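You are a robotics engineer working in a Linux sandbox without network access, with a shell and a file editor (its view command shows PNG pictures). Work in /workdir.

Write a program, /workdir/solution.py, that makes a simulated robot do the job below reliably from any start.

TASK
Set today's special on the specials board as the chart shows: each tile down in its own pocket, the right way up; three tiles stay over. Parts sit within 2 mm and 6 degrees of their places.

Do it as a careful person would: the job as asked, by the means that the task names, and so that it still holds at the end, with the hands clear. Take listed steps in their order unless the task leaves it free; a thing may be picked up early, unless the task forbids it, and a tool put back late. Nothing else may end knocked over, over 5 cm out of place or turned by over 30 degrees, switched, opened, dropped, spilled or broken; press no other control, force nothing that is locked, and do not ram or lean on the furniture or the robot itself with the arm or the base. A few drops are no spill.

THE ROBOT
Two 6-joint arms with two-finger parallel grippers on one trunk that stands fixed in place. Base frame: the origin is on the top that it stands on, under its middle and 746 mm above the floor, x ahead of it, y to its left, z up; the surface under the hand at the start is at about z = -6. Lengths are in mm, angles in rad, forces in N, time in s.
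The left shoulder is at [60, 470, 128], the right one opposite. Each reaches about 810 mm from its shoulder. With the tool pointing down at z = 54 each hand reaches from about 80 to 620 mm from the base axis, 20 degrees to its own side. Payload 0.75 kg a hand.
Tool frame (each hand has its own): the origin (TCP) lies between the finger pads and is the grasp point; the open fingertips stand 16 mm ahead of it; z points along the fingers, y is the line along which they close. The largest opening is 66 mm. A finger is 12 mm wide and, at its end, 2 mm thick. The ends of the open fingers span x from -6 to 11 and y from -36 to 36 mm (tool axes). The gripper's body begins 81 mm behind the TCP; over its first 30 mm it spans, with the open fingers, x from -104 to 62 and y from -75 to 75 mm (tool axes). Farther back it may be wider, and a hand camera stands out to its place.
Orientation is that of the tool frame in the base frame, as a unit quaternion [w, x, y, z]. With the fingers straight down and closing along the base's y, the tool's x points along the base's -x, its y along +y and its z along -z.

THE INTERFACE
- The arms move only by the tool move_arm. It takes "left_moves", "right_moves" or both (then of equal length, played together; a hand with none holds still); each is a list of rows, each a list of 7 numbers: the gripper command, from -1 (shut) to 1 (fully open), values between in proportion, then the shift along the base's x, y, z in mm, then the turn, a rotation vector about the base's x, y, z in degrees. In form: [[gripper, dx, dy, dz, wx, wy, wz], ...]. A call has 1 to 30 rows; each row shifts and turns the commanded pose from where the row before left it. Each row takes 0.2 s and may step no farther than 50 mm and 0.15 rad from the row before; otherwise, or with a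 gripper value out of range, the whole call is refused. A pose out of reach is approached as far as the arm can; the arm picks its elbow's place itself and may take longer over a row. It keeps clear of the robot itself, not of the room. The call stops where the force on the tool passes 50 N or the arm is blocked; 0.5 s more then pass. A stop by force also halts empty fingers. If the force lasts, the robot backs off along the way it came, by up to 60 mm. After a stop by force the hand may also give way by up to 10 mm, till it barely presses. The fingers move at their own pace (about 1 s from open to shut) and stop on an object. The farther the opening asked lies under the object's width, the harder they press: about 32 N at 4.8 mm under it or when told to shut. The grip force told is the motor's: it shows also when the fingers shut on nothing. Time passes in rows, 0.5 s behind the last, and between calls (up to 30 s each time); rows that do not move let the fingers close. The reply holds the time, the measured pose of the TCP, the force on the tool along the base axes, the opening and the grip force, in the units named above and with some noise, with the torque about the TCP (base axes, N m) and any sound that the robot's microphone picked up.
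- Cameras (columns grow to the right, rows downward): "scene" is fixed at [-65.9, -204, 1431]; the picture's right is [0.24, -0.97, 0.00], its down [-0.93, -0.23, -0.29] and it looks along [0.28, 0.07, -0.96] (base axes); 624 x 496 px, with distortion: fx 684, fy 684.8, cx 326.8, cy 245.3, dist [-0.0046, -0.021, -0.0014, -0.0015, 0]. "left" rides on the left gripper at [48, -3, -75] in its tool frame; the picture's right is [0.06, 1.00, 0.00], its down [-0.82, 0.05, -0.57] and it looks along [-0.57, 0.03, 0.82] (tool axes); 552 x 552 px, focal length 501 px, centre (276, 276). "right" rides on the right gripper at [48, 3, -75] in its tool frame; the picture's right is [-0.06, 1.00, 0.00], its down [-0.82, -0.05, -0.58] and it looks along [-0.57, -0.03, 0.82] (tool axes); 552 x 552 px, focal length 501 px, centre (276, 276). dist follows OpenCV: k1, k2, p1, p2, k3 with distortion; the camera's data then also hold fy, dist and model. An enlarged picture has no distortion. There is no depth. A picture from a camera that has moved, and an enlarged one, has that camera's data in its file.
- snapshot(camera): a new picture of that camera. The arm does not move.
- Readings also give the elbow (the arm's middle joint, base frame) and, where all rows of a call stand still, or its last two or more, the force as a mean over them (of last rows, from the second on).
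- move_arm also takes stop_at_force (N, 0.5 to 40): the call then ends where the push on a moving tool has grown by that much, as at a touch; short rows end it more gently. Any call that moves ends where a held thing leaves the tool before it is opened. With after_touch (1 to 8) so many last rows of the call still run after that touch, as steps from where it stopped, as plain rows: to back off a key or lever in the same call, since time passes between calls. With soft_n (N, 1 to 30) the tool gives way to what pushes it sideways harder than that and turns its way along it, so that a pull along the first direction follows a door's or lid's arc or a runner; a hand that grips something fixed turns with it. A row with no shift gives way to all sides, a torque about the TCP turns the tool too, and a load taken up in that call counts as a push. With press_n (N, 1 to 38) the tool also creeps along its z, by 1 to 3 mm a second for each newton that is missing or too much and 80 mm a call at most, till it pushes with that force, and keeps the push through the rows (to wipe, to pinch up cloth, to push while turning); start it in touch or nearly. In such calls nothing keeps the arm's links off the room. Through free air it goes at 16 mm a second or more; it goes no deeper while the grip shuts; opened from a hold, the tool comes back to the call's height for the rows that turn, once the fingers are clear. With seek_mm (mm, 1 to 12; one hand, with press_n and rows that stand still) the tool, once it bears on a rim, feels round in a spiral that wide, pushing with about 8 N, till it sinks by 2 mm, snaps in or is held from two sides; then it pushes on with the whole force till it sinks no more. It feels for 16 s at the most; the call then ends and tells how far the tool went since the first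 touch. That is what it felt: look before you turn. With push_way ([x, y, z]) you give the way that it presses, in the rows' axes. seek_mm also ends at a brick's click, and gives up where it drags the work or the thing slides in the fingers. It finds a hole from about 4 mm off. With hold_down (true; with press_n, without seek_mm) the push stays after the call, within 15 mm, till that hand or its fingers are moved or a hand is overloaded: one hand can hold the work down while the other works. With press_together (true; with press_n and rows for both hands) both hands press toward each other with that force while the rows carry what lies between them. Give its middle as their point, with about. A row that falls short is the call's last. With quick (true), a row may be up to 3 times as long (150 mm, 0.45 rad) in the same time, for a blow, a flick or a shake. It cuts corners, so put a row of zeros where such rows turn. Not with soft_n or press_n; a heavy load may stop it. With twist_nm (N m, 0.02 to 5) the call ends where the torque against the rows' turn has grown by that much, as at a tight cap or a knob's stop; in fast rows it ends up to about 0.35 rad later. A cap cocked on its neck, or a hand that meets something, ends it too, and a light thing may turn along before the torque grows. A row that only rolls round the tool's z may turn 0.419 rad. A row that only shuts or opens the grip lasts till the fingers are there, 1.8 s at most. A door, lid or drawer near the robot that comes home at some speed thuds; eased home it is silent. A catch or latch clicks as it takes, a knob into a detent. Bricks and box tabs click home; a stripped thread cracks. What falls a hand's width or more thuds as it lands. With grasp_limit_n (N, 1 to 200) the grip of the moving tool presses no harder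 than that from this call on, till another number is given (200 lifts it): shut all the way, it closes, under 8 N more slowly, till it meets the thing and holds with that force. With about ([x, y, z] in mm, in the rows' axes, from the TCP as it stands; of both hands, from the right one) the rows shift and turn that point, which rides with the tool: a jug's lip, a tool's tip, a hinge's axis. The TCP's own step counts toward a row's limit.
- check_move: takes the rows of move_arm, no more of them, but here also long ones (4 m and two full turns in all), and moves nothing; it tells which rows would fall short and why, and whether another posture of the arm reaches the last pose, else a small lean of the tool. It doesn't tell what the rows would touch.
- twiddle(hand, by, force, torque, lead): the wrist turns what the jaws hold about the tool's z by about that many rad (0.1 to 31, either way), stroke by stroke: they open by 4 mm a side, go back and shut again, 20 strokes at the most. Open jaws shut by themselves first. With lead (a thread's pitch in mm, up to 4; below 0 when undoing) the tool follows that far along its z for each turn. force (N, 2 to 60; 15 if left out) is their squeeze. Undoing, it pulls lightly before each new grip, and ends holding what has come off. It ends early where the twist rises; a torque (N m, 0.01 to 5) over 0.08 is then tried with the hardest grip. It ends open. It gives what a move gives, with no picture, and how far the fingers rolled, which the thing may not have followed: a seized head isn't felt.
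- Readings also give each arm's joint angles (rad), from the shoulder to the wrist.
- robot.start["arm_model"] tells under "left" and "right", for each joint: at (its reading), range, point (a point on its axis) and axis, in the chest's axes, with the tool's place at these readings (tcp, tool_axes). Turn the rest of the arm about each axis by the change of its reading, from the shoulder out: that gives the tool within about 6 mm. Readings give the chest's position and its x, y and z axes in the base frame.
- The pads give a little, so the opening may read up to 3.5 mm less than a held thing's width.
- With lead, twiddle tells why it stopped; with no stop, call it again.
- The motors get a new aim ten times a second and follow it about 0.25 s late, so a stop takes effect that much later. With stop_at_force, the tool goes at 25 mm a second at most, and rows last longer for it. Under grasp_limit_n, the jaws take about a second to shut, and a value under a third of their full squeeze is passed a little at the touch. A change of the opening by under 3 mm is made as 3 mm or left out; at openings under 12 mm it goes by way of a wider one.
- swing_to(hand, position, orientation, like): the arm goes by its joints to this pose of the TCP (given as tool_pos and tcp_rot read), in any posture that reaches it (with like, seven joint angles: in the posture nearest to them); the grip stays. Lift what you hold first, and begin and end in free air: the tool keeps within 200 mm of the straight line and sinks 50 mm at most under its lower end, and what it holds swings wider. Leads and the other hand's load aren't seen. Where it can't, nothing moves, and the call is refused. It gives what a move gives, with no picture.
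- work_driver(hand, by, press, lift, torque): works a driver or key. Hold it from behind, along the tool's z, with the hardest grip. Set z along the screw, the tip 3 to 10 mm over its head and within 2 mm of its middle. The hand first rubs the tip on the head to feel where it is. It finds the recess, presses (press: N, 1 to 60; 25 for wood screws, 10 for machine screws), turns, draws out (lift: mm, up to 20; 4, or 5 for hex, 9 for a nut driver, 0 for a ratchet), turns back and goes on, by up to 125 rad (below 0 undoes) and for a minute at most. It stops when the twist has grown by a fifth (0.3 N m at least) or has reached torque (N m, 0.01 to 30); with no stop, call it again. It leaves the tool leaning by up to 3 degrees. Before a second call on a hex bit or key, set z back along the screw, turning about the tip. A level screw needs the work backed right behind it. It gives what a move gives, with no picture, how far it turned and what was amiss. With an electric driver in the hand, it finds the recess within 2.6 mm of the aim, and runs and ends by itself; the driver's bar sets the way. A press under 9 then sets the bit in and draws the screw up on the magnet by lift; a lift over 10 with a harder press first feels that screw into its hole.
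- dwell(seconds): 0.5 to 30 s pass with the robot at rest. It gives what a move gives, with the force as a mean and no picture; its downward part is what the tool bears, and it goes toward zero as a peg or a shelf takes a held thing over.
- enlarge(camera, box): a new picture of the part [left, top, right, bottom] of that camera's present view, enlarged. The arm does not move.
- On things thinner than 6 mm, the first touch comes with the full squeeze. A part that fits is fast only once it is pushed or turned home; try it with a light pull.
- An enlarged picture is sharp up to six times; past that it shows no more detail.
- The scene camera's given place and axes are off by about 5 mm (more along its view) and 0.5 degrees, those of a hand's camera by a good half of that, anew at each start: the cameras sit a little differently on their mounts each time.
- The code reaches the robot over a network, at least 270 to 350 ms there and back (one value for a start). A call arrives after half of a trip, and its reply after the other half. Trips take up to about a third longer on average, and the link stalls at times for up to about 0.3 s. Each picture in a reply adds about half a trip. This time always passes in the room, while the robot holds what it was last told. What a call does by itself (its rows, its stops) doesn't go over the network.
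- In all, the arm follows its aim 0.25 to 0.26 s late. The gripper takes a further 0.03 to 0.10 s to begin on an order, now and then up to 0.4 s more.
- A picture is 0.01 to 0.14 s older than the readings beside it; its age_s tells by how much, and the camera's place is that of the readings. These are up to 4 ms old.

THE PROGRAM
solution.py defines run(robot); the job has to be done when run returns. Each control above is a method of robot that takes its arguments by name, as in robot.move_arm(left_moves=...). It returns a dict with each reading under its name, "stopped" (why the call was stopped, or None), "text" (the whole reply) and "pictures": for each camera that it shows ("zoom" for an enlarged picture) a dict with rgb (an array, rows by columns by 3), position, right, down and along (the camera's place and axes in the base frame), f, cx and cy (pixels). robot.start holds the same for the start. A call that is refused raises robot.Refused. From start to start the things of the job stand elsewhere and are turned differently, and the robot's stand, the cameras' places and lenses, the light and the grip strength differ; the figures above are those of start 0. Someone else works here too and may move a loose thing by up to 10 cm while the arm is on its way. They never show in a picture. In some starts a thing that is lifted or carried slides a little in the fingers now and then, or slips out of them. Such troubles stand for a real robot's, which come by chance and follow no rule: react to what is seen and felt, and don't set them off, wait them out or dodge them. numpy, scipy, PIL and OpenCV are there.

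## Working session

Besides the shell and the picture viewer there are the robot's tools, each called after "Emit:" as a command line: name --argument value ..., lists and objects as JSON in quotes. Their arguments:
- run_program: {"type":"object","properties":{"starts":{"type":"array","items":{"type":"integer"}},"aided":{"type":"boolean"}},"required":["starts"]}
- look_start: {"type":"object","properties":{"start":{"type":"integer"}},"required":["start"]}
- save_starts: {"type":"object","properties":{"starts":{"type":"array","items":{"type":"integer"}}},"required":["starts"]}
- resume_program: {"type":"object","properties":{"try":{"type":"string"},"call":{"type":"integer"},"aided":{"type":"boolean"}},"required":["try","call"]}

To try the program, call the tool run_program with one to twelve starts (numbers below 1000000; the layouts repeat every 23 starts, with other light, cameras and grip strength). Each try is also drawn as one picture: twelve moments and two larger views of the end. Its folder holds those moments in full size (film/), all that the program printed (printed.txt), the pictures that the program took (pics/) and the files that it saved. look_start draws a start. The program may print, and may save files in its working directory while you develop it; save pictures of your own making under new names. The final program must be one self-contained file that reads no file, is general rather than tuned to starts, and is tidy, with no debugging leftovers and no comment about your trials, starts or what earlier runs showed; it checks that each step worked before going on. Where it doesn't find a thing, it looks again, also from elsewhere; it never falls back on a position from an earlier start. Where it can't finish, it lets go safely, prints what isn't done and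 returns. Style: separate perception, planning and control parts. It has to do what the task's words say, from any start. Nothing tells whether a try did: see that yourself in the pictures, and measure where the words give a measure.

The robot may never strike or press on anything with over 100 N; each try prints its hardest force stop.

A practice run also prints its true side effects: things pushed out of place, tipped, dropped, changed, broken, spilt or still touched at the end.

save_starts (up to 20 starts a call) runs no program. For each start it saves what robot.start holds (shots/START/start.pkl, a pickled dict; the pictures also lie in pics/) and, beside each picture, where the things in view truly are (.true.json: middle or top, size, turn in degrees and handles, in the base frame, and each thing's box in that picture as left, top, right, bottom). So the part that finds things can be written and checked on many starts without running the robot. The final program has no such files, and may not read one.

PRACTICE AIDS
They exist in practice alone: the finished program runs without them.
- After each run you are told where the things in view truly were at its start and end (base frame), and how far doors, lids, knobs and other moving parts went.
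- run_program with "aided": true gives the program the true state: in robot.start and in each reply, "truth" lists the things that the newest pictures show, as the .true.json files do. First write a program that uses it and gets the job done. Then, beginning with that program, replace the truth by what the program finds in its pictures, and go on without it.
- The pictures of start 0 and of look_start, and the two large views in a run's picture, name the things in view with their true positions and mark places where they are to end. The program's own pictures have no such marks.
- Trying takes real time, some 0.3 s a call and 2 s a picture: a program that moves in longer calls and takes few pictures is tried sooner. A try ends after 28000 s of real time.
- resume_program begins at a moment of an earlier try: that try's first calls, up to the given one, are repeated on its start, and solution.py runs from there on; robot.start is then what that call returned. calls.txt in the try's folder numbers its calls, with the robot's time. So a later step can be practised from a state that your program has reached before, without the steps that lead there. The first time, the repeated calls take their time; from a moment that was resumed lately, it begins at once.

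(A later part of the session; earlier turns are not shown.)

```bash
cd /workdir && cat src/a_base.py src/b_picture.py src/c_board.py
```

```text
"""Sets the tiles on the specials board as the chart shows.

Perception reads the chart and finds the board, the tiles and the fingertips in pictures.
Planning holds a self-calibrating model of each arm and chooses grasps and hand-overs.
Control moves the arms against their friction and checks every step.

Lengths are in mm and angles in rad. A pose is a 4 x 4 matrix. The frames of the board and of a
tile lie in the middle of the top face: x to the reader's right, y to the top of the text, z out.
"""
import itertools
from dataclasses import dataclass

import cv2
import numpy as np
from scipy.optimize import least_squares
from scipy.spatial.transform import Rotation

# ======================================================================================
# Geometry
# ======================================================================================

UP = np.array([0.0, 0.0, 1.0])


def turn(vector):
    return cv2.Rodrigues(np.asarray(vector, float))[0]


def turn_vector(matrix):
    return Rotation.from_matrix(matrix).as_rotvec()


def pose(rotation=None, position=(0, 0, 0)):
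    result = np.eye(4)
    if rotation is not None:
        result[:3, :3] = rotation
    result[:3, 3] = position
    return result


def inverse(frame):
    return pose(frame[:3, :3].T, -frame[:3, :3].T @ frame[:3, 3])


def apply(frame, points):
    return np.asarray(points, float) @ frame[:3, :3].T + frame[:3, 3]


def nudged(frame, step):
    """The frame shifted by step[:3] and turned about its own origin by step[3:]."""
    return pose(turn(step[3:]) @ frame[:3, :3], frame[:3, 3] + step[:3])


def difference(frame, origin):
    """The step that nudges origin into frame."""
    return np.r_[frame[:3, 3] - origin[:3, 3], turn_vector(frame[:3, :3] @ origin[:3, :3].T)]


def shifted(frame, shift):
    return pose(frame[:3, :3], frame[:3, 3] + shift)


def flat_pose(position, heading):
    return pose(turn(UP * heading), position)


def heading_of(frame):
    return np.arctan2(frame[1, 0] - frame[0, 1], frame[0, 0] + frame[1, 1])


def tilt_of(frame):
    return np.arccos(np.clip(frame[2, 2], -1, 1))


def unit(vectors):
    return vectors / np.maximum(np.linalg.norm(vectors, axis=-1, keepdims=True), 1e-9)


def box_corners(low, high):
    return np.array(list(itertools.product(*zip(low, high))), float)


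def rectangle(half_x, half_y, z=0.0):
    return np.array([[-half_x, half_y, z], [half_x, half_y, z],
                     [half_x, -half_y, z], [-half_x, -half_y, z]])


# ======================================================================================
# Perception: pictures
# ======================================================================================

def sample(image, pixels, outside=np.nan):
    """The image's values at pixels, an array of any shape that ends in (column, row)."""
    pixels = np.asarray(pixels, np.float32)
    grid = pixels.reshape(-1, pixels.shape[-2], 2)
    values = cv2.remap(image, grid, None, cv2.INTER_LINEAR, borderValue=(outside,) * 3)
    return values.reshape(pixels.shape[:-1] + image.shape[2:])


class Picture:
    """An undistorted picture with its camera's pose in the base frame."""

    def __init__(self, data):
        self.matrix = np.array([[data["f"], 0, data["cx"] - 0.5],
                                [0, data.get("fy", data["f"]), data["cy"] - 0.5], [0, 0, 1]])
        rgb = np.ascontiguousarray(data["rgb"])
        if data.get("dist") is not None and np.any(data["dist"]):
            rgb = cv2.undistort(rgb, self.matrix, np.asarray(data["dist"], float))
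        self.rgb = rgb.astype(np.float32)
        self.grey = cv2.cvtColor(self.rgb, cv2.COLOR_RGB2GRAY)
        self.focal = data["f"]
        axes = np.column_stack([data["right"], data["down"], data["along"]])
        self.camera = pose(Rotation.from_matrix(axes).as_matrix(), data["position"])
        self.fingers = []

    @property
    def eye(self):
        return self.camera[:3, 3]

    def project(self, points):
        local = (np.asarray(points, float) - self.eye) @ self.camera[:3, :3]
        local[..., 2] = np.maximum(local[..., 2], 1.0)
        return (local @ self.matrix[:2].T) / local[..., 2:]

    def rays(self, pixels):
        pixels = np.asarray(pixels, float)
        full = np.concatenate([pixels, np.ones(pixels.shape[:-1] + (1,))], axis=-1)
        return unit(full @ np.linalg.inv(self.matrix).T @ self.camera[:3, :3].T)

    def at_height(self, pixels, height):
        rays = self.rays(pixels)
        return self.eye + rays * (height - self.eye[2]) / np.minimum(rays[..., 2:], -1e-3)

    def scale_at(self, points):
        """Pixels per mm."""
        return self.focal / np.maximum((np.asarray(points) - self.eye) @ self.camera[:3, 2], 1.0)

    def hidden_by(self, solids):
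        """The pixels behind the fingers or behind convex solids, each given by its corners."""
        mask = np.zeros(self.grey.shape, np.uint8)
        for corners in (*self.fingers, *solids):
            if ((corners - self.eye) @ self.camera[:3, 2]).min() > 1:
                cv2.fillConvexPoly(mask, cv2.convexHull(np.round(self.project(corners)).astype(np.int32)), 1)
        return mask > 0


LIGHTNESS, WARMTH, GREENNESS, ANY_COLOUR = range(4)


def colour_layers(rgb):
    """Lightness, warmth (wood against slate) and greenness, all free of the exposure."""
    red, green, blue = np.moveaxis(np.log(rgb + 12.0), -1, 0)
    return np.stack([(red + 2 * green + blue) / 4, red - blue, green - red], axis=-1)


def find_edges(picture, layers, points, tangents, rises, layer_of, reach):
    """Looks up to reach (mm) across each edge: which are in view, which found, where, and across."""
    pixels = picture.project(points)
    tangent = picture.project(points + tangents) - pixels
    normal = unit(tangent[:, ::-1] * [1, -1])
    scale = np.sum((picture.project(points + rises) - pixels) * normal, axis=1)
    normal *= np.sign(scale)[:, None]
    span = np.clip(abs(scale) * reach, 3.0, 60.0)[:, None]
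    offsets = np.arange(-int(span.max()) - 2, int(span.max()) + 3)
    lines = (pixels[:, None, None] + normal[:, None, None] * offsets[:, None]
             + tangent[:, None, None] * np.linspace(-2, 2, 5)[:, None, None])
    slopes = np.gradient(sample(layers, lines).mean(axis=1), axis=1)
    slopes = np.concatenate([slopes, np.linalg.norm(slopes, axis=2, keepdims=True)], axis=2)
    each = np.arange(len(points))
    slope = slopes[each, :, layer_of]
    in_view = np.isfinite(slope[:, abs(offsets) <= 3]).all(axis=1)
    peaks = (slope > np.roll(slope, 1, axis=1)) & (slope >= np.roll(slope, -1, axis=1)) & (abs(offsets) <= span)
    slope = np.nan_to_num(slope)
    at = np.argmax(slope * peaks * (1 - 0.6 * (offsets / span) ** 2), axis=1)
    before, peak, after = (slope[each, at + k] for k in (-1, 0, 1))
    found = in_view & peaks[each, at] & (peak > 0.02)
    offset = offsets[at] + 0.5 * (after - before) / np.maximum(2 * peak - before - after, 1e-6)
    return in_view, found, pixels + normal * offset[:, None], normal


def pixel_jacobian(picture, points, origin):
    """How the points' pixels move as their frame, at origin, is nudged: n x 2 x 6."""
    rotation = picture.camera[:3, :3]
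    local = (points - picture.eye) @ rotation
    depth = np.maximum(local[:, 2], 1.0)[:, None, None]
    shift = (rotation.T[:2] - local[:, :2, None] / depth * rotation.T[2]) * picture.focal / depth
    return np.concatenate([shift, np.cross((points - origin)[:, None], shift)], axis=2)


@dataclass
class Fit:
    frame: np.ndarray
    support: float            # the share of the edge points in view that were found in their places
    count: int
    information: np.ndarray   # the pose's inverse covariance, from the picture alone


def fit_edges(picture, layers, edges_from, guess, spread, reaches):
    """Refines a thing's pose on its edges; spread tells per axis how far the guess may be off.

    edges_from(eye) lists (point, tangent, way in which the layer rises, layer, weight).
    """
    prior = np.diag(1 / np.square(spread))
    frame = guess
    for reach in reaches:
        points, tangents, rises, layer_of, weights = map(np.array, zip(*edges_from(apply(inverse(frame), picture.eye))))
        in_view, found, pixels, normal = find_edges(picture, layers, apply(frame, points), tangents @ frame[:3, :3].T,
                                                    rises @ frame[:3, :3].T, layer_of, reach)
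        if found.sum() < 10:
            return None
        points, pixels, normal, weights = points[found], pixels[found], normal[found], weights[found]
        scale = picture.scale_at(apply(frame, points))
        noise = 1.0 + 0.25 * scale
        for tolerance in np.array([1.0, 0.6, 0.4, 0.25, 0.2, 0.2]) * reach:
            world = apply(frame, points)
            miss = np.sum((pixels - picture.project(world)) * normal, axis=1)
            slopes = np.einsum("ni,nij->nj", normal, pixel_jacobian(picture, world, frame[:3, 3]))
            weight = weights / (noise * (1 + (miss / np.maximum(tolerance * scale, 1.0)) ** 2)) ** 2
            information = slopes.T @ (slopes * weight[:, None])
            pull = slopes.T @ (weight * miss) + prior @ difference(guess, frame)
            frame = nudged(frame, np.linalg.solve(information + prior, pull))
    count = int(np.sum(abs(miss) < noise))
    return Fit(frame, count / in_view.sum(), count, information)


# ======================================================================================
# Perception: the board
# ======================================================================================

ROWS, COLUMNS = 3, 6
CELLS = list(itertools.product(range(ROWS), range(COLUMNS)))
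BOARD_HALF = (135.0, 128.0)
BOARD_HEIGHT = 20.0
SLATE_HALF = (123.5, 116.6)       # inside the wooden frame
FRAME_RISE = 0.8
HEADER_Y = 79.3
POCKET_PITCH = (40.0, 62.0)
TOP_ROW_Y = 42.1
POCKET_HALF = (17.5, 21.3)
POCKET_DEPTH = 4.1
CHAMFER = 1.55


def pocket_middle(cell):
    return np.array([(cell[1] - (COLUMNS - 1) / 2) * POCKET_PITCH[0],
                     TOP_ROW_Y - cell[0] * POCKET_PITCH[1], 0.0])


def board_pattern(step):
    """A top view of the empty board in colour layers, step mm to the pixel."""
    x, y = np.meshgrid(*(np.arange(step / 2 - half, half, step) for half in BOARD_HALF))
    rgb = np.empty(x.shape + (3,), np.float32)
    rgb[:] = (135, 95, 60)
    inside = (abs(x) < SLATE_HALF[0]) & (abs(y) < SLATE_HALF[1])
    rgb[inside] = (55, 56, 58)
    rgb[inside & (y > HEADER_Y)] = (45, 85, 68)
    rgb[(abs(x) < 90) & (abs(y - 98) < 12)] = (95, 120, 100)
    for cell in CELLS:
        middle = pocket_middle(cell)
        rgb[(abs(x - middle[0]) < POCKET_HALF[0]) & (abs(y - middle[1]) < POCKET_HALF[1])] = (90, 93, 97)
    return colour_layers(rgb), np.array([x[0, 0], y[0, 0]])


def search_board(picture, around, reach, sweep, solids=(), step=3.0):
    """The level pose within reach and sweep of a guess that looks most like the board."""
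    pattern, corner = board_pattern(step)
    pattern = cv2.GaussianBlur(pattern, (0, 0), 1.0)
    pattern -= cv2.GaussianBlur(pattern, (0, 0), 8.0)
    layers = colour_layers(cv2.GaussianBlur(picture.rgb, (0, 0), max(
        0.5, 0.4 * step * float(picture.scale_at(around[:3, 3]).clip(0, 4)))))
    layers[picture.hidden_by(solids)] = np.nan
    x, y = (np.arange(corner[axis] - reach, reach - corner[axis], step) for axis in (0, 1))
    grid = np.stack([*np.meshgrid(x, y), np.zeros((len(y), len(x)))], axis=-1)
    best_score, best = -1.0, None
    for angle in np.linspace(-sweep, sweep, 2 * int(sweep / 0.04) + 1):
        frame = flat_pose(around[:3, 3], heading_of(around) + angle)
        view = sample(layers, picture.project(apply(frame, grid)))
        seen = np.isfinite(view).astype(np.float32)
        view = np.nan_to_num(view)
        fine, broad = (cv2.GaussianBlur(view, (0, 0), blur)
                       / (cv2.GaussianBlur(seen, (0, 0), blur) + 1e-3) for blur in (1.0, 8.0))
        view = np.clip(fine - broad, -0.35, 0.35) * seen
        scores = cv2.matchTemplate(view, pattern, cv2.TM_CCORR) / np.sum(pattern ** 2)
        row, column = np.unravel_index(scores.argmax(), scores.shape)
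        if scores[row, column] > best_score:
            best_score = scores[row, column]
            best = frame @ pose(position=[x[column] - corner[0], y[row] - corner[1], 0])
    return best


def board_edges(eye, filled):
    """The edges of the empty pockets, the frame and the header, as seen from the eye."""
    edges = []

    def add(middle, outward, steps, offsets, layer, sign):
        """Of a wall's steps (distance, height) the one that shows innermost makes the edge."""
        along = np.cross(UP, outward)
        across = (eye - middle) @ outward
        distance, height = min(steps, key=lambda step: (step[0] - across) / max(eye[2] - step[1], 1.0))
        edges.extend((middle + outward * distance + UP * height + along * offset,
                      along, outward * sign, layer, 1.0) for offset in offsets)

    for axis, sign in itertools.product((0, 1), (-1, 1)):
        outward = np.eye(3)[axis] * sign
        half = POCKET_HALF[axis]
        wall = [(half, -POCKET_DEPTH), (half, -CHAMFER), (half + CHAMFER, 0.0)]
        for cell in CELLS:
            if cell not in filled:
                add(pocket_middle(cell), outward, wall,
                    np.linspace(-0.7, 0.7, 5) * POCKET_HALF[1 - axis], LIGHTNESS, -1)
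        wall = [(SLATE_HALF[axis], 0.0), (SLATE_HALF[axis], FRAME_RISE)]
        add(np.zeros(3), outward, wall, np.linspace(-108, 108, 37), WARMTH, 1)
    add(np.zeros(3), np.eye(3)[1], [(HEADER_Y, 0.0)], np.linspace(-115, 115, 39), GREENNESS, 1)
    return edges


def fit_board(picture, guess, spread, filled=(), solids=(), reach=14.0):
    """Refines the board's pose, leaving out the filled pockets and what the solids hide."""
    layers = colour_layers(cv2.GaussianBlur(picture.rgb, (0, 0), 1.0))
    layers[picture.hidden_by(solids)] = np.nan
    return fit_edges(picture, layers, lambda eye: board_edges(eye, filled), guess, spread,
                     np.geomspace(reach, 1.5, 5))
```

```bash
cd /workdir && cat src/d_tiles.py
```

```text
# ======================================================================================
# Perception: the chart and the tiles
# ======================================================================================

TILE = np.array([34.0, 42.0, 17.0])
TILE_ROUNDING = 1.0
BAR_HALF, BAR_Y = (11.4, 1.2), -14.8          # the bar under each glyph tells the right way up
FACE_SIZE = (58, 74)                          # pixels of a face's patch
FACE_MAP = np.array([[0.5, 0, -14.25], [0, -0.5, 18.25], [0, 0, 1]])     # from these to mm
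CHART_PITCH = np.array([37.5, 51.3])          # on the scale on which its tiles have their true size
CHART_FRAME = (-25.0, 212.8, -135.0, 58.0)
CHART_SHEET = (-75.0, 263.0, -142.0, 92.0)
MISMATCH_LIMIT = 0.5


def blobs(mask):
    """Area, middle and second moments of each connected patch of a mask."""
    count, labels, stats, middles = cv2.connectedComponentsWithStats(mask.astype(np.uint8))
    owner = labels[rows, columns]
    offsets = np.column_stack([columns, rows]) - middles[owner]
    area = stats[:, cv2.CC_STAT_AREA].astype(float)
    moments = np.stack([np.bincount(owner, offsets[:, i] * offsets[:, j], count)
                        for i in (0, 1) for j in (0, 1)], axis=1).reshape(-1, 2, 2)
    keep = (area >= 12) & (np.arange(count) > 0)
    return area[keep], middles[keep], moments[keep] / area[keep, None, None] + np.eye(2) / 12


def find_marks(picture):
    """Bars with a glyph beside them, as (light ink?, [bar's left end, right end, glyph's middle])."""
    green = cv2.GaussianBlur(picture.rgb[..., 1], (0, 0), 0.7)
    marks = []
    levels = np.linspace(*np.percentile(green, [1, 99.8]), 11)[[5, 6, 4, 7, 3, 8, 2]]
    for light, level in itertools.product((False, True), levels):
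        area, middles, moments = blobs((green > level) == light)
        spreads, axes = np.linalg.eigh(moments)
        width, length = np.sqrt(12 * spreads).T
        is_bar = (length > 2.8 * width) & (length < 25 * width) & (area > 0.8 * length * width)
        for bar in np.nonzero(is_bar & (length > 9))[0]:
            offsets = middles - middles[bar]
            along = axes[bar, :, 1]
            across = offsets @ [along[1], -along[0]]
            near = ((abs(across) > 2.5 * width[bar]) & (abs(across) < 12 * width[bar])
                    & (abs(offsets @ along) < abs(across) + 0.1 * length[bar])
                    & (area > 0.9 * area[bar]) & (area < 7 * area[bar]))
            for glyph in np.nonzero(near)[0]:
                half = along * np.sign(across[glyph]) * length[bar] / 2
                mark = np.array([middles[bar] - half, middles[bar] + half, middles[glyph]])
                if not any(light == other_light and abs(mark - other).max() < 0.07 * length[bar]
                           for other_light, other in marks):
                    marks.append((light, mark))
    return marks


def plane_grid(xs, ys):
    return np.stack(np.meshgrid(xs, ys), axis=-1).astype(float)


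def mapped(homography, points):
    points = np.asarray(points, float)
    return cv2.perspectiveTransform(points.reshape(1, -1, 2), homography).reshape(points.shape)


def mark_map(mark, glyph_middle):
    """The map from a face's own mm to the picture that its mark implies."""
    own = np.float32([[-BAR_HALF[0], BAR_Y], [BAR_HALF[0], BAR_Y], glyph_middle])
    return np.vstack([cv2.getAffineTransform(own, np.float32(mark)), [0, 0, 1]])


def chart_middle(cell):
    return CHART_PITCH * [cell[1], -cell[0]]


def chart_lattice(marks):
    """The largest set of marks that stand in rows and columns, as {(row, column): mark}."""
    maps = [mark_map(mark, (-0.8, 3.6)) for _, mark in marks]
    bars = np.array([mark[:2] for _, mark in marks])
    ends = np.array([[-BAR_HALF[0], BAR_Y], [BAR_HALF[0], BAR_Y]])
    largest = {}
    for seed in range(len(marks)):
        cells, queue = {(0, 0): seed}, [(0, 0)]
        for cell in queue:
            local = mapped(np.linalg.inv(maps[cells[cell]]), bars)
            for step in ((0, 1), (0, -1), (1, 0), (-1, 0), (0, 2), (0, -2)):
                miss = abs(local - ends - chart_middle(step)).max(axis=(1, 2))
                other = (cell[0] + step[0], cell[1] + step[1])
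                if miss.min() < 9 and other not in cells and len(cells) < len(CELLS):
                    cells[other] = int(miss.argmin())
                    queue.append(other)
        largest = max(largest, cells, key=len)
    return {cell: marks[index][1] for cell, index in largest.items()}


@dataclass(eq=False)
class Glyph:
    light: bool
    ink: np.ndarray
    middle: np.ndarray


@dataclass(eq=False)
class Face:
    glyph: Glyph              # None for a tile that the chart doesn't show
    mismatch: float
    homography: np.ndarray


@dataclass
class Chart:
    cells: dict               # (row, column): Glyph, for the pockets that get a tile
    eye: np.ndarray
    sheet: np.ndarray         # its corners as seen from the eye, true but for their distance

    @property
    def glyphs(self):
        return list(dict.fromkeys(self.cells.values()))

    def corners(self, table_height):
        """The sheet's corners, lower ones first, given that it stands on the table."""
        return self.eye + self.sheet * (table_height - self.eye[2]) / self.sheet[:2, 2].mean()


def face_ink(picture, homography, light):
    """A face's patch, from 0 (ground) to 1 (ink); None if it has no contrast or is cut off."""
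    fine = plane_grid(*(np.arange(2 * size) / 2 - 0.25 for size in FACE_SIZE))
    patch = sample(picture.rgb, mapped(homography @ FACE_MAP, fine))
    patch = cv2.GaussianBlur(cv2.resize(patch, FACE_SIZE, interpolation=cv2.INTER_AREA), (0, 0), 0.9)
    if not np.isfinite(patch).all():
        return None
    red, green = np.median(patch, axis=(0, 1))[:2]
    ground, ink = np.percentile(patch[..., 1], [30, 96] if light else [70, 4])
    if abs(ink - ground) < 0.25 * max(ink, ground) or light != (red > 1.35 * green):
        return None
    return np.clip((patch[..., 1] - ground) / (ink - ground), 0, 1).astype(np.float32)


def mismatch(ink, other):
    """The worst local difference of two patches: near 1 where one has a stroke that the other lacks."""
    def excess(first, second):
        return cv2.GaussianBlur(first - cv2.dilate(second, np.ones((3, 3))), (0, 0), 1.0)[2:-2, 2:-2].max()
    return max(excess(ink, other), excess(other, ink))


def match_glyph(picture, mark, glyph):
    """The marked face, with the glyph if it bears it; None if it isn't even alike."""
    homography = mark_map(mark, glyph.middle)
    ink = face_ink(picture, homography, glyph.light)
    likeness = 0 if ink is None else cv2.matchTemplate(ink, glyph.ink, cv2.TM_CCOEFF_NORMED)[0, 0]
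    if likeness < 0.5:
        return None
    criteria = (cv2.TERM_CRITERIA_COUNT | cv2.TERM_CRITERIA_EPS, 20, 1e-4)
    try:
        warp = cv2.findTransformECC(glyph.ink, ink, np.eye(3, dtype=np.float32),
                                    cv2.MOTION_HOMOGRAPHY, criteria, None, 5)[1]
    except cv2.error:
        warp = np.eye(3)
    aligned = homography @ FACE_MAP @ warp @ np.linalg.inv(FACE_MAP)
    ink = face_ink(picture, aligned, glyph.light)
    if ink is not None and mismatch(ink, glyph.ink) < MISMATCH_LIMIT:
        return Face(glyph, mismatch(ink, glyph.ink), aligned)
    return Face(None, 2 - likeness, homography) if likeness > 0.62 else None


def chart_map(picture, lattice):
    """The map from the chart's mm to the picture that lays its frame on warm colour, and its marks."""
    left, right, bottom, top = CHART_FRAME
    ring = np.vstack([plane_grid([left, right], np.linspace(bottom, top, 12)).reshape(-1, 2),
                      plane_grid(np.linspace(left, right, 12), [bottom, top]).reshape(-1, 2)])
    warmth = colour_layers(cv2.GaussianBlur(picture.rgb, (0, 0), 1.0))[..., 1].copy()
    options = []
    for corner in CELLS:
        cells = [tuple(map(int, cell)) for cell in np.array(list(lattice)) - np.min(list(lattice), axis=0) + corner]
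        if set(cells) <= set(CELLS):
            homography = cv2.findHomography(np.array([chart_middle(cell) + [0, BAR_Y] for cell in cells]),
                                            np.array([mark[:2].mean(axis=0) for mark in lattice.values()]))[0]
            if homography is not None:
                options.append((sample(warmth, mapped(homography, ring), 0).mean(), homography,
                                dict(zip(cells, lattice.values()))))
    return max(options, key=lambda option: option[0])[1:] if options else (None, {})


def shows_gap(picture, homography):
    """Whether a cell of the chart is an even grey field, lighter than the slate around it."""
    field = sample(picture.grey, mapped(homography, plane_grid(np.arange(-12, 12), np.arange(-16, 16))))
    field = field.reshape(4, 8, 3, 8).mean(axis=(1, 3))
    slate = np.median(sample(picture.grey, mapped(homography, plane_grid(np.arange(-12, 12), [-25.5, 24]))))
    return field.min() > 1.2 * slate and field.max() < 1.3 * field.min()


def plane_poses(picture, homography, corners):
    """The two poses of a plane that explain its map into the picture, the better one first."""
    _, turns, shifts, _ = cv2.solvePnPGeneric(corners, mapped(homography, corners[:, :2]), picture.matrix,
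                                              None, flags=cv2.SOLVEPNP_IPPE)
    return [picture.camera @ pose(turn(vector), shift.ravel()) for vector, shift in zip(turns, shifts)
            if np.isfinite(vector).all() and np.isfinite(shift).all()]


def read_chart(picture):
    """The chart, if every one of its cells can be read in the picture."""
    marks = find_marks(picture)
    lattice = chart_lattice(marks) if marks else {}
    homography, marked = chart_map(picture, lattice) if len(lattice) > COLUMNS else (None, {})
    if homography is None:
        return None
    cells = {}
    for cell in CELLS:
        x, y = chart_middle(cell)
        to_picture = homography @ np.array([[1, 0, x], [0, 1, y], [0, 0, 1]])
        if cell not in marked:
            if shows_gap(picture, to_picture):
                continue
            return None
        light = face_ink(picture, to_picture, True) is not None
        ink = face_ink(picture, to_picture, light)
        if ink is None or ink[:, [0, -1]].max() > 0.7:
            return None
        area, middles, _ = blobs(ink > 0.5)
        glyph = Glyph(light, ink, mapped(FACE_MAP, middles[area.argmax()]))
        cells[cell] = next((known for known in cells.values()
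                            if known.light == light and mismatch(ink, known.ink) < 0.3), glyph)
    left, right, bottom, top = CHART_SHEET
    corners = np.array([[left, bottom, 0], [right, bottom, 0], [right, top, 0], [left, top, 0]])
    frames = plane_poses(picture, homography, corners)
    return Chart(cells, picture.eye, apply(frames[0], corners) - picture.eye) if frames else None


def find_faces(picture, glyphs, solids=()):
    """All tile faces in the picture but those on or behind the solids."""
    hidden = picture.hidden_by(solids)
    faces = [match_glyph(picture, mark, glyph) for light, mark in find_marks(picture) for glyph in glyphs
             if glyph.light == light and not hidden[int(mark[2, 1]), int(mark[2, 0])]]
    distinct = []
    for face in sorted(filter(None, faces), key=lambda face: face.mismatch):
        middle = mapped(face.homography, [0, 0])
        if all(np.linalg.norm(mapped(np.linalg.inv(other.homography), middle)) > 24 for other in distinct):
            distinct.append(face)
    return distinct


def level_pose(picture, face, height):
    """The pose of a face that is taken to lie level at a height."""
    middle, left, right = picture.at_height(mapped(face.homography, [[0, 0], [-10, 0], [10, 0]]), height)
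    return flat_pose(middle, np.arctan2(*(right - left)[1::-1]))


def tile_corners(frame, margin=0.0):
    return apply(frame, box_corners(-TILE * [0.5, 0.5, 1] - margin, TILE * [0.5, 0.5, 0] + margin))


def tile_edges(eye):
    """The outline of a tile, the creases between its visible faces and the edges of its bar."""
    edges = []
    axes = np.eye(3)
    half = TILE / 2 - TILE_ROUNDING
    for axis, first, second in itertools.product(range(3), (-1, 1), (-1, 1)):
        normals = np.array([axes[axis - 1] * first, axes[axis - 2] * second])
        middle = normals.sum(axis=0) * half - UP * TILE[2] / 2
        view = unit((eye - middle) * (1 - axes[axis]))
        widths = (normals @ view) * TILE[[axis - 2, axis - 1]]
        across = np.cross(axes[axis], view)
        if widths.min() > 3:
            outward, weight = unit(normals.sum(axis=0)), 0.3
        elif widths.max() > 3 and widths.min() < 0:
            outward, weight = across * np.sign(across @ normals.sum(axis=0)), 1.0
        else:
            continue
        edges.extend((middle + outward * TILE_ROUNDING + axes[axis] * offset, axes[axis] / 2, across, ANY_COLOUR, weight)
                     for offset in np.linspace(2.5 - half[axis], half[axis] - 2.5, int(half[axis] * 0.8)))
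    for sign in (-1, 1):
        edges.extend((np.array([x, BAR_Y + sign * BAR_HALF[1], 0]), axes[0] / 2, axes[1] * sign, 1, 0.5)
                     for x in np.linspace(-9, 9, 7))
        edges.append((np.array([sign * BAR_HALF[0], BAR_Y, 0]), axes[1] / 4, axes[0] * sign, 1, 2.0))
    return edges


def fit_tile(picture, guess, light, solids=()):
    """Refines a tile's pose; light tells whether its ink is lighter than its ground."""
    layers = cv2.GaussianBlur(picture.rgb, (0, 0), 1.0) / (-100 if light else 100)
    layers[picture.hidden_by(solids)] = np.nan
    return fit_edges(picture, layers, tile_edges, guess, [15, 15, 15, 0.3, 0.3, 0.3], (3.0, 2.0, 1.2, 1.0))


def measure_tile(picture, face):
    """The pose of the tile with this face, from a close picture; None if its edges don't show."""
    guesses = plane_poses(picture, face.homography, rectangle(11, 15))
    if not guesses:
        return None
    guesses = [guesses[0], level_pose(picture, face, guesses[0][2, 3]), guesses[-1]]
    fits = [fit_tile(picture, guess, face.glyph.light) for guess in guesses if tilt_of(guess) < 1.2]
    best = max(filter(None, fits), key=lambda fit: fit.support, default=None)
    return best if best and best.support > 0.6 and best.count > 35 else None
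```

```bash
cd /workdir && cat dev/lib.py dev/kin.py dev/exp2.py dev/t_cal.py
```

```text
import glob,pickle,sys,time
sys.path.insert(0,'/workdir/dev')
for f in sorted(glob.glob('/workdir/src/*.py')): exec(compile(open(f).read(),f,'exec'))
from kin import Kin
np.set_printoptions(suppress=True,linewidth=200,precision=2)
def dec(p):
    p=dict(p)
    if p['rgb'].ndim<3: p['rgb']=cv2.imdecode(p['rgb'],1)
    return p
def load(s,run='005'):
    st,LOG=pickle.load(open(f'/workdir/runs/{run}_start{s}/log.pkl','rb'))
    out=[]
    for n,tag,kw,r,qc,last in LOG:
        if r['pictures']: out.append(dict(tag=tag,cam=kw['camera'],data=dec(list(r['pictures'].values())[0]),read=last,truth=r.get('truth'),qc=qc))
    return st,out
def things(t): return t if isinstance(t,list) else t['things']
def true_board(st):
    b=[t for t in things(st['truth']) if t['name']=='specials board'][0]
    return flat_pose([b['centre'][0],b['centre'][1],b['foot_top_z'][1]-1],np.radians(b['yaw']))
def sheet(ims,name,n=3,s=1.0):
    h=max(i.shape[0] for i in ims);w=max(i.shape[1] for i in ims)
    ims=[cv2.copyMakeBorder(np.clip(i if i.ndim==3 else np.dstack([i]*3),0,255).astype(np.uint8),0,h-i.shape[0],0,w-i.shape[1],0) for i in ims]
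    while len(ims)%n: ims.append(ims[0]*0)
    im=np.vstack([np.hstack(ims[i:i+n]) for i in range(0,len(ims),n)])
    cv2.imwrite('/workdir/view/'+name,cv2.resize(im,None,fx=s,fy=s,interpolation=cv2.INTER_AREA)[:,:,::-1])
def dots(im,px,c=(255,255,0),r=1):
    for p in px:
        if np.all(abs(p)<5000): cv2.circle(im,(int(round(p[0])),int(round(p[1]))),r,c,-1)
    return im
import numpy as np
from scipy.spatial.transform import Rotation as Rot
J=[0,1,3,4,5,6]
def rv(v): return Rot.from_rotvec(v).as_matrix()
def lg(R): return Rot.from_matrix(R).as_rotvec()
def T(R,p):
    M=np.eye(4);M[:3,:3]=R;M[:3,3]=p;return M
def quat(q): return Rot.from_quat([q[1],q[2],q[3],q[0]]).as_matrix()
class Kin:
    def __init__(s,start,h):
        m=start['arm_model'][h];s.h=h
        c=np.array(start['chest position'])
        s.at=np.array(m['at'])[J];s.pt=np.array(m['point'])[J]+c;a=np.array(m['axis'])[J];s.ax=a/np.linalg.norm(a,axis=1)[:,None]
        s.rng=np.array(m['range'])[J]
        s.T0=T(Rot.from_matrix(np.array(m['tool_axes']).T).as_matrix(),np.array(m['tcp'])+c)
    def chain(s,q):
        M=np.eye(4);P=[];A=[]
        for a,p,d in zip(s.ax,s.pt,q-s.at):
            P.append(M[:3,:3]@p+M[:3,3]);A.append(M[:3,:3]@a)
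            R=rv(a*d);M=M@T(R,p-R@p)
        return M@s.T0,np.array(P),np.array(A)
    def fk(s,q): return s.chain(q)[0]
    def jac(s,q):
        M,P,A=s.chain(q);return M,np.vstack([np.cross(A,M[:3,3]-P).T,A.T])
    def ik(s,G,q):
        q=np.array(q,float)
        for i in range(50):
            M,Jm=s.jac(q);e=np.r_[G[:3,3]-M[:3,3],lg(G[:3,:3]@M[:3,:3].T)]
            d=np.linalg.solve(Jm,e);q+=d*min(1,0.3/(abs(d).max()+1e-12))
            if abs(d).max()<1e-7:break
        return q
    def read(s,r):
        q=np.array(r[s.h+'_joint angles'])[J]
        M,Jm=s.jac(q)
        e=np.r_[np.array(r[s.h+'_tool_pos'])-M[:3,3],lg(quat(r[s.h+'_tcp_rot'])@M[:3,:3].T)]
        w=np.r_[[1/0.08]*3,[1/0.0007]*3]
        A=np.vstack([Jm*w[:,None],np.eye(6)/0.0006]);b=np.r_[e*w,np.zeros(6)]
        return q+np.linalg.lstsq(A,b,rcond=None)[0],e
import numpy as np
from scipy.spatial.transform import Rotation as Rot
J=[0,1,3,4,5,6]
def rv(v): return Rot.from_rotvec(v).as_matrix()
def lg(R): return Rot.from_matrix(R).as_rotvec()
def T(R,p):
    M=np.eye(4);M[:3,:3]=R;M[:3,3]=p;return M
def quat(q): return Rot.from_quat([q[1],q[2],q[3],q[0]]).as_matrix()
class Kin:
    def __init__(s,start,h):
        m=start['arm_model'][h];s.h=h
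        c=np.array(start['chest position'])
        s.at=np.array(m['at'])[J];s.pt=np.array(m['point'])[J]+c;a=np.array(m['axis'])[J];s.ax=a/np.linalg.norm(a,axis=1)[:,None]
        s.rng=np.array(m['range'])[J]
        s.T0=T(Rot.from_matrix(np.array(m['tool_axes']).T).as_matrix(),np.array(m['tcp'])+c)
    def chain(s,q):
        M=np.eye(4);P=[];A=[]
        for a,p,d in zip(s.ax,s.pt,q-s.at):
            P.append(M[:3,:3]@p+M[:3,3]);A.append(M[:3,:3]@a)
            R=rv(a*d);M=M@T(R,p-R@p)
        return M@s.T0,np.array(P),np.array(A)
    def fk(s,q): return s.chain(q)[0]
    def jac(s,q):
        M,P,A=s.chain(q);return M,np.vstack([np.cross(A,M[:3,3]-P).T,A.T])
    def ik(s,G,q):
        q=np.array(q,float)
        for i in range(50):
            M,Jm=s.jac(q);e=np.r_[G[:3,3]-M[:3,3],lg(G[:3,:3]@M[:3,:3].T)]
            d=np.linalg.solve(Jm,e);q+=d*min(1,0.3/(abs(d).max()+1e-12))
            if abs(d).max()<1e-7:break
        return q
    def read(s,r):
        q=np.array(r[s.h+'_joint angles'])[J]
        M,Jm=s.jac(q)
        e=np.r_[np.array(r[s.h+'_tool_pos'])-M[:3,3],lg(quat(r[s.h+'_tcp_rot'])@M[:3,:3].T)]
        w=np.r_[[1/0.08]*3,[1/0.0007]*3]
        A=np.vstack([Jm*w[:,None],np.eye(6)/0.0006]);b=np.r_[e*w,np.zeros(6)]
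        return q+np.linalg.lstsq(A,b,rcond=None)[0],e
import pickle,time
LOG=[]
DOWN=np.diag([-1.,1,-1])
def Z(a,t=0,u=0): return rv([0,0,np.radians(a)])@rv([0,-np.radians(t),0])@rv([np.radians(u),0,0])@DOWN
def run(robot):
    st=robot.start
    K={h:Kin(st,h) for h in('left','right')}
    qc={h:K[h].ik(T(DOWN,np.array(st[h+'_tool_pos'])+[0,0,4]),K[h].at) for h in K}
    last=[st]
    def call(name,tag='',**kw):
        r=getattr(robot,name)(**kw)
        if 'clock' in r: last[0]=r
        LOG.append((name,tag,kw,r,{h:qc[h].copy() for h in qc},{k:v for k,v in last[0].items() if k not in('pictures','truth')}))
        return r
    def goq(h,q,g=1,tag=''):
        k=K[h];n=1
        while True:
            Ts=[k.fk(qc[h]+(q-qc[h])*i/n) for i in range(n+1)]
            rows=[[g,*(b[:3,3]-a[:3,3]),*np.degrees(lg(b[:3,:3]@a[:3,:3].T))] for a,b in zip(Ts,Ts[1:])]
            if all(np.linalg.norm(r[1:4])<45 and np.linalg.norm(r[4:])<8.3 for r in rows):break
            n+=1
        qc[h]=q.copy()
        for i in range(0,n,30): r=call('move_arm',tag,**{h+'_moves':rows[i:i+30]})
        print(h,tag,r['clock'],((q-k.read(r)[0])*1e3).round(1),r['stopped'])
    def solve(h,p,R):
        k=K[h];s=1 if h=='left' else -1
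        w=np.array(p)-200*R[:,2]-k.pt[1]
        if np.linalg.norm(w)>592: return None
        q=k.ik(T(R,p),[-s*np.arctan2(w[1],w[0]),0.4,1.2,0,1.5,qc[h][5]])
        q[5]=(q[5]+np.pi)%(2*np.pi)-np.pi
        if (q<k.rng[:,0]+0.08).any() or (q>k.rng[:,1]-0.08).any() or abs(q[3])>1.2: return None
        return q
    def go(h,p,R,g=1,tag=''):
        q=solve(h,p,R)
        if q is None: print('unreachable',p);return False
        goq(h,q,g,tag);return True
    things=st['truth'] if isinstance(st['truth'],list) else st['truth']['things']
    B=np.array([t for t in things if t['name']=='specials board'][0]['centre'])
    park=lambda h,s:go(h,[40,s*290,250],Z(-s*150),tag='park')
    park('left',1);park('right',-1)
    sc=call('snapshot','scene',camera='scene')['pictures']['scene']
    def zoom(tag,P):
        d=np.array(P)-sc['position'];u=sc['cx']+sc['f']*(d@sc['right'])/(d@sc['along']);v=sc['cy']+sc['f']*(d@sc['down'])/(d@sc['along'])
        call('enlarge',tag,camera='scene',box=[int(max(0,u.min())),int(max(0,v.min())),int(min(624,u.max())),int(min(496,v.max()))])
    box=lambda x0,x1,y0,y1,z0=0,z1=20:[[x,y,z] for x in(x0,x1) for y in(y0,y1) for z in(z0,z1)]
    zoom('zboard',box(200,550,-200,200));zoom('zchart',box(540,750,-220,220,0,220));zoom('zleft',box(120,660,60,580));zoom('zright',box(120,660,-580,-60))
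    rng=np.random.default_rng(int(abs(B[0]*7+B[1])))
    for h,s in (('left',1),('right',-1)):
        go(h,[200,s*40,260],Z(-s*4,18),tag='chart');call('snapshot','chart',camera=h)
        call('enlarge','hchart',camera=h,box=[90,180,462,552])
        n=0
        while n<16:
            R=Z(rng.uniform(-180,180) if n>9 else -s*rng.uniform(-10,120),rng.uniform(-15,25),rng.uniform(-15,15))
            al=R@np.array([-0.57,0,0.82]);tgt=B+[rng.uniform(-50,20),rng.uniform(-40,40),0]
            p=tgt-al*rng.uniform(190,400)-R@np.array([48,0,-75])
            if p[2]<100 or p[0]>440 or solve(h,p,R) is None: continue
            go(h,p,R,tag='board');call('snapshot','board',camera=h);n+=1
        go(h,B+[-30,s*90,90],Z(-s*90,5),tag='board');q=qc[h].copy()
        for sg in ([1,1,1,1,1,1],[-1,-1,-1,-1,-1,-1],[1,-1,1,-1,1,-1],[-1,1,-1,1,-1,1]):
            goq(h,q+np.array(sg)*0.035,tag='pre');goq(h,q,tag='lash');call('snapshot','lash',camera=h)
        go(h,B+[-30,s*120,150],Z(-s*90,5))
        for t in [t for t in things if t['name'].endswith('tile') and t['centre'][1]*s>0][:5]:
            if go(h,np.array(t['centre'])+[0,0,110],Z(t['yaw'])) or go(h,np.array(t['centre'])+[0,0,110],Z(t['yaw']+180)): call('snapshot','tile',camera=h)
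        go(h,[250,s*350,250],Z(-s*60))
        park(h,s)
    import cv2
    for e in LOG:
        for p in e[3]['pictures'].values(): p['rgb']=cv2.imencode('.png',p['rgb'])[1]
    pickle.dump((st,LOG),open('log.pkl','wb'))
exec(open('/workdir/dev/lib.py').read())
import os
fits=pickle.load(open('dev/fits2.pkl','rb'));CP=pickle.load(open('dev/corners.pkl','rb'))
if not os.path.exists('dev/cal.pkl'):
    DATA={}
    for s in (0,6,11,13,21,8):
        st,P=load(s)
        for h in('left','right'):
            K=Kin(st,h);mount=CP[s,h][0];O=[]
            for k,e in enumerate(P):
                if e['cam']==h and (s,k) in fits:
                    c=Picture(e['data']).camera;q=K.ik(c@inverse(mount),K.read(e['read'])[0]);O.append((q,inverse(c)@fits[s,k],e['tag'],e['qc'][h]))
            DATA[s,h]=(K,mount,O,true_board(st))
    pickle.dump(DATA,open('dev/cal.pkl','wb'))
DATA=pickle.load(open('dev/cal.pkl','rb'))
def torque(K,q):
    M,P,A=K.chain(q);masses=[((P[1]+P[2])/2,1.2,1),((P[2]+P[4])/2,1.2,2),(P[4]*0.55+M[:3,3]*0.45,1.0,5)]
    return np.array([sum(np.cross(c-P[j],[0,0,-9.81e-3*m])@A[j] for c,m,l in masses if l>=j) for j in range(6)])
groups=dict(board=[1,1,3,.01],off=[.04]*6,mount=[3,3,3,.006,.006,.006],sag=[.01,.01,.03,.03],gain=[.02]*6,base=[3,3,3,.01,.01],link=[2,2,2],lash=[.01]*6,sin=[.02]*12,axes=[.01]*12)
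def solve(key,use):
    K,mount,O,B=DATA[key];sig=np.concatenate([groups[g] for g in use]);idx=np.cumsum([0]+[len(groups[g]) for g in use])
    tq=[torque(K,o[0]) for o in O];me=np.mean([o[3]-o[0] for o in O],0)
    def un(x):
        d={g:np.zeros(len(v)) for g,v in groups.items()};d.update({g:x[a:b] for g,a,b in zip(use,idx,idx[1:])});return d
    def errs(x):
        d=un(x);Bt=nudged(B,np.r_[d['board'][:3],0,0,d['board'][3]]);R=[]
        for (q,X,tag,qc),t in zip(O,tq):
            qq=q+d['off']+np.r_[0,d['sag'],0]*t+d['gain']*(q-[1,.5,1,0,1.5,0])+d['lash']*np.clip((qc-q-me)/0.005,-1,1)+d['sin'][:6]*np.sin(q)+d['sin'][6:]*np.cos(q)
            M,P,A=K.chain(qq)
            if 'axes' in use:
                for j in range(5,-1,-1):
                    u=unit(np.cross(A[j],[A[1],A[0],A[3],A[2],A[3],A[4]][j]));Rr=turn(u*d['axes'][j]+np.cross(A[j],u)*d['axes'][6+j]);M=pose(Rr,P[j]-Rr@P[j])@M
            M=shifted(M,d['link'][0]*unit(P[2]-P[1])+d['link'][1]*unit(P[4]-P[2])+d['link'][2]*A[1])
            Rb=turn([*d['base'][3:],0]);M=pose(Rb,P[0]-Rb@P[0]+d['base'][:3])@M
            C=M@nudged(mount,d['mount']);R.append(difference(Bt@inverse(X)@inverse(mount),C@inverse(mount)))
        return np.array(R)
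    r=least_squares(lambda x:np.r_[(errs(x*sig)/[1,1,1,.004,.004,.004]).ravel(),x],np.zeros(len(sig)),max_nfev=6,method='trf')
    return un(r.x*sig),errs(r.x*sig)
if __name__=='__main__':
  for use in (['off','mount'],['off','mount','sag'],['off','mount','sag','lash'],['off','mount','sag','gain'],['off','mount','sag','sin'],['off','mount','sag','base','link','axes']):
    E=[]
    for key in list(DATA)[:8]:
        d,e=solve(key,['board']+use);E.append(e)
        if use[-1] in('sag','lash'):print(key,*[f'{g}:{(d[g]*(1 if g=="board" else [1,1,1,1e3,1e3,1e3] if g=="mount" else 1e3)).round(1)}' for g in ['board']+use])
    print(use,np.vstack(E).std(0)*[1,1,1,1e3,1e3,1e3])
```

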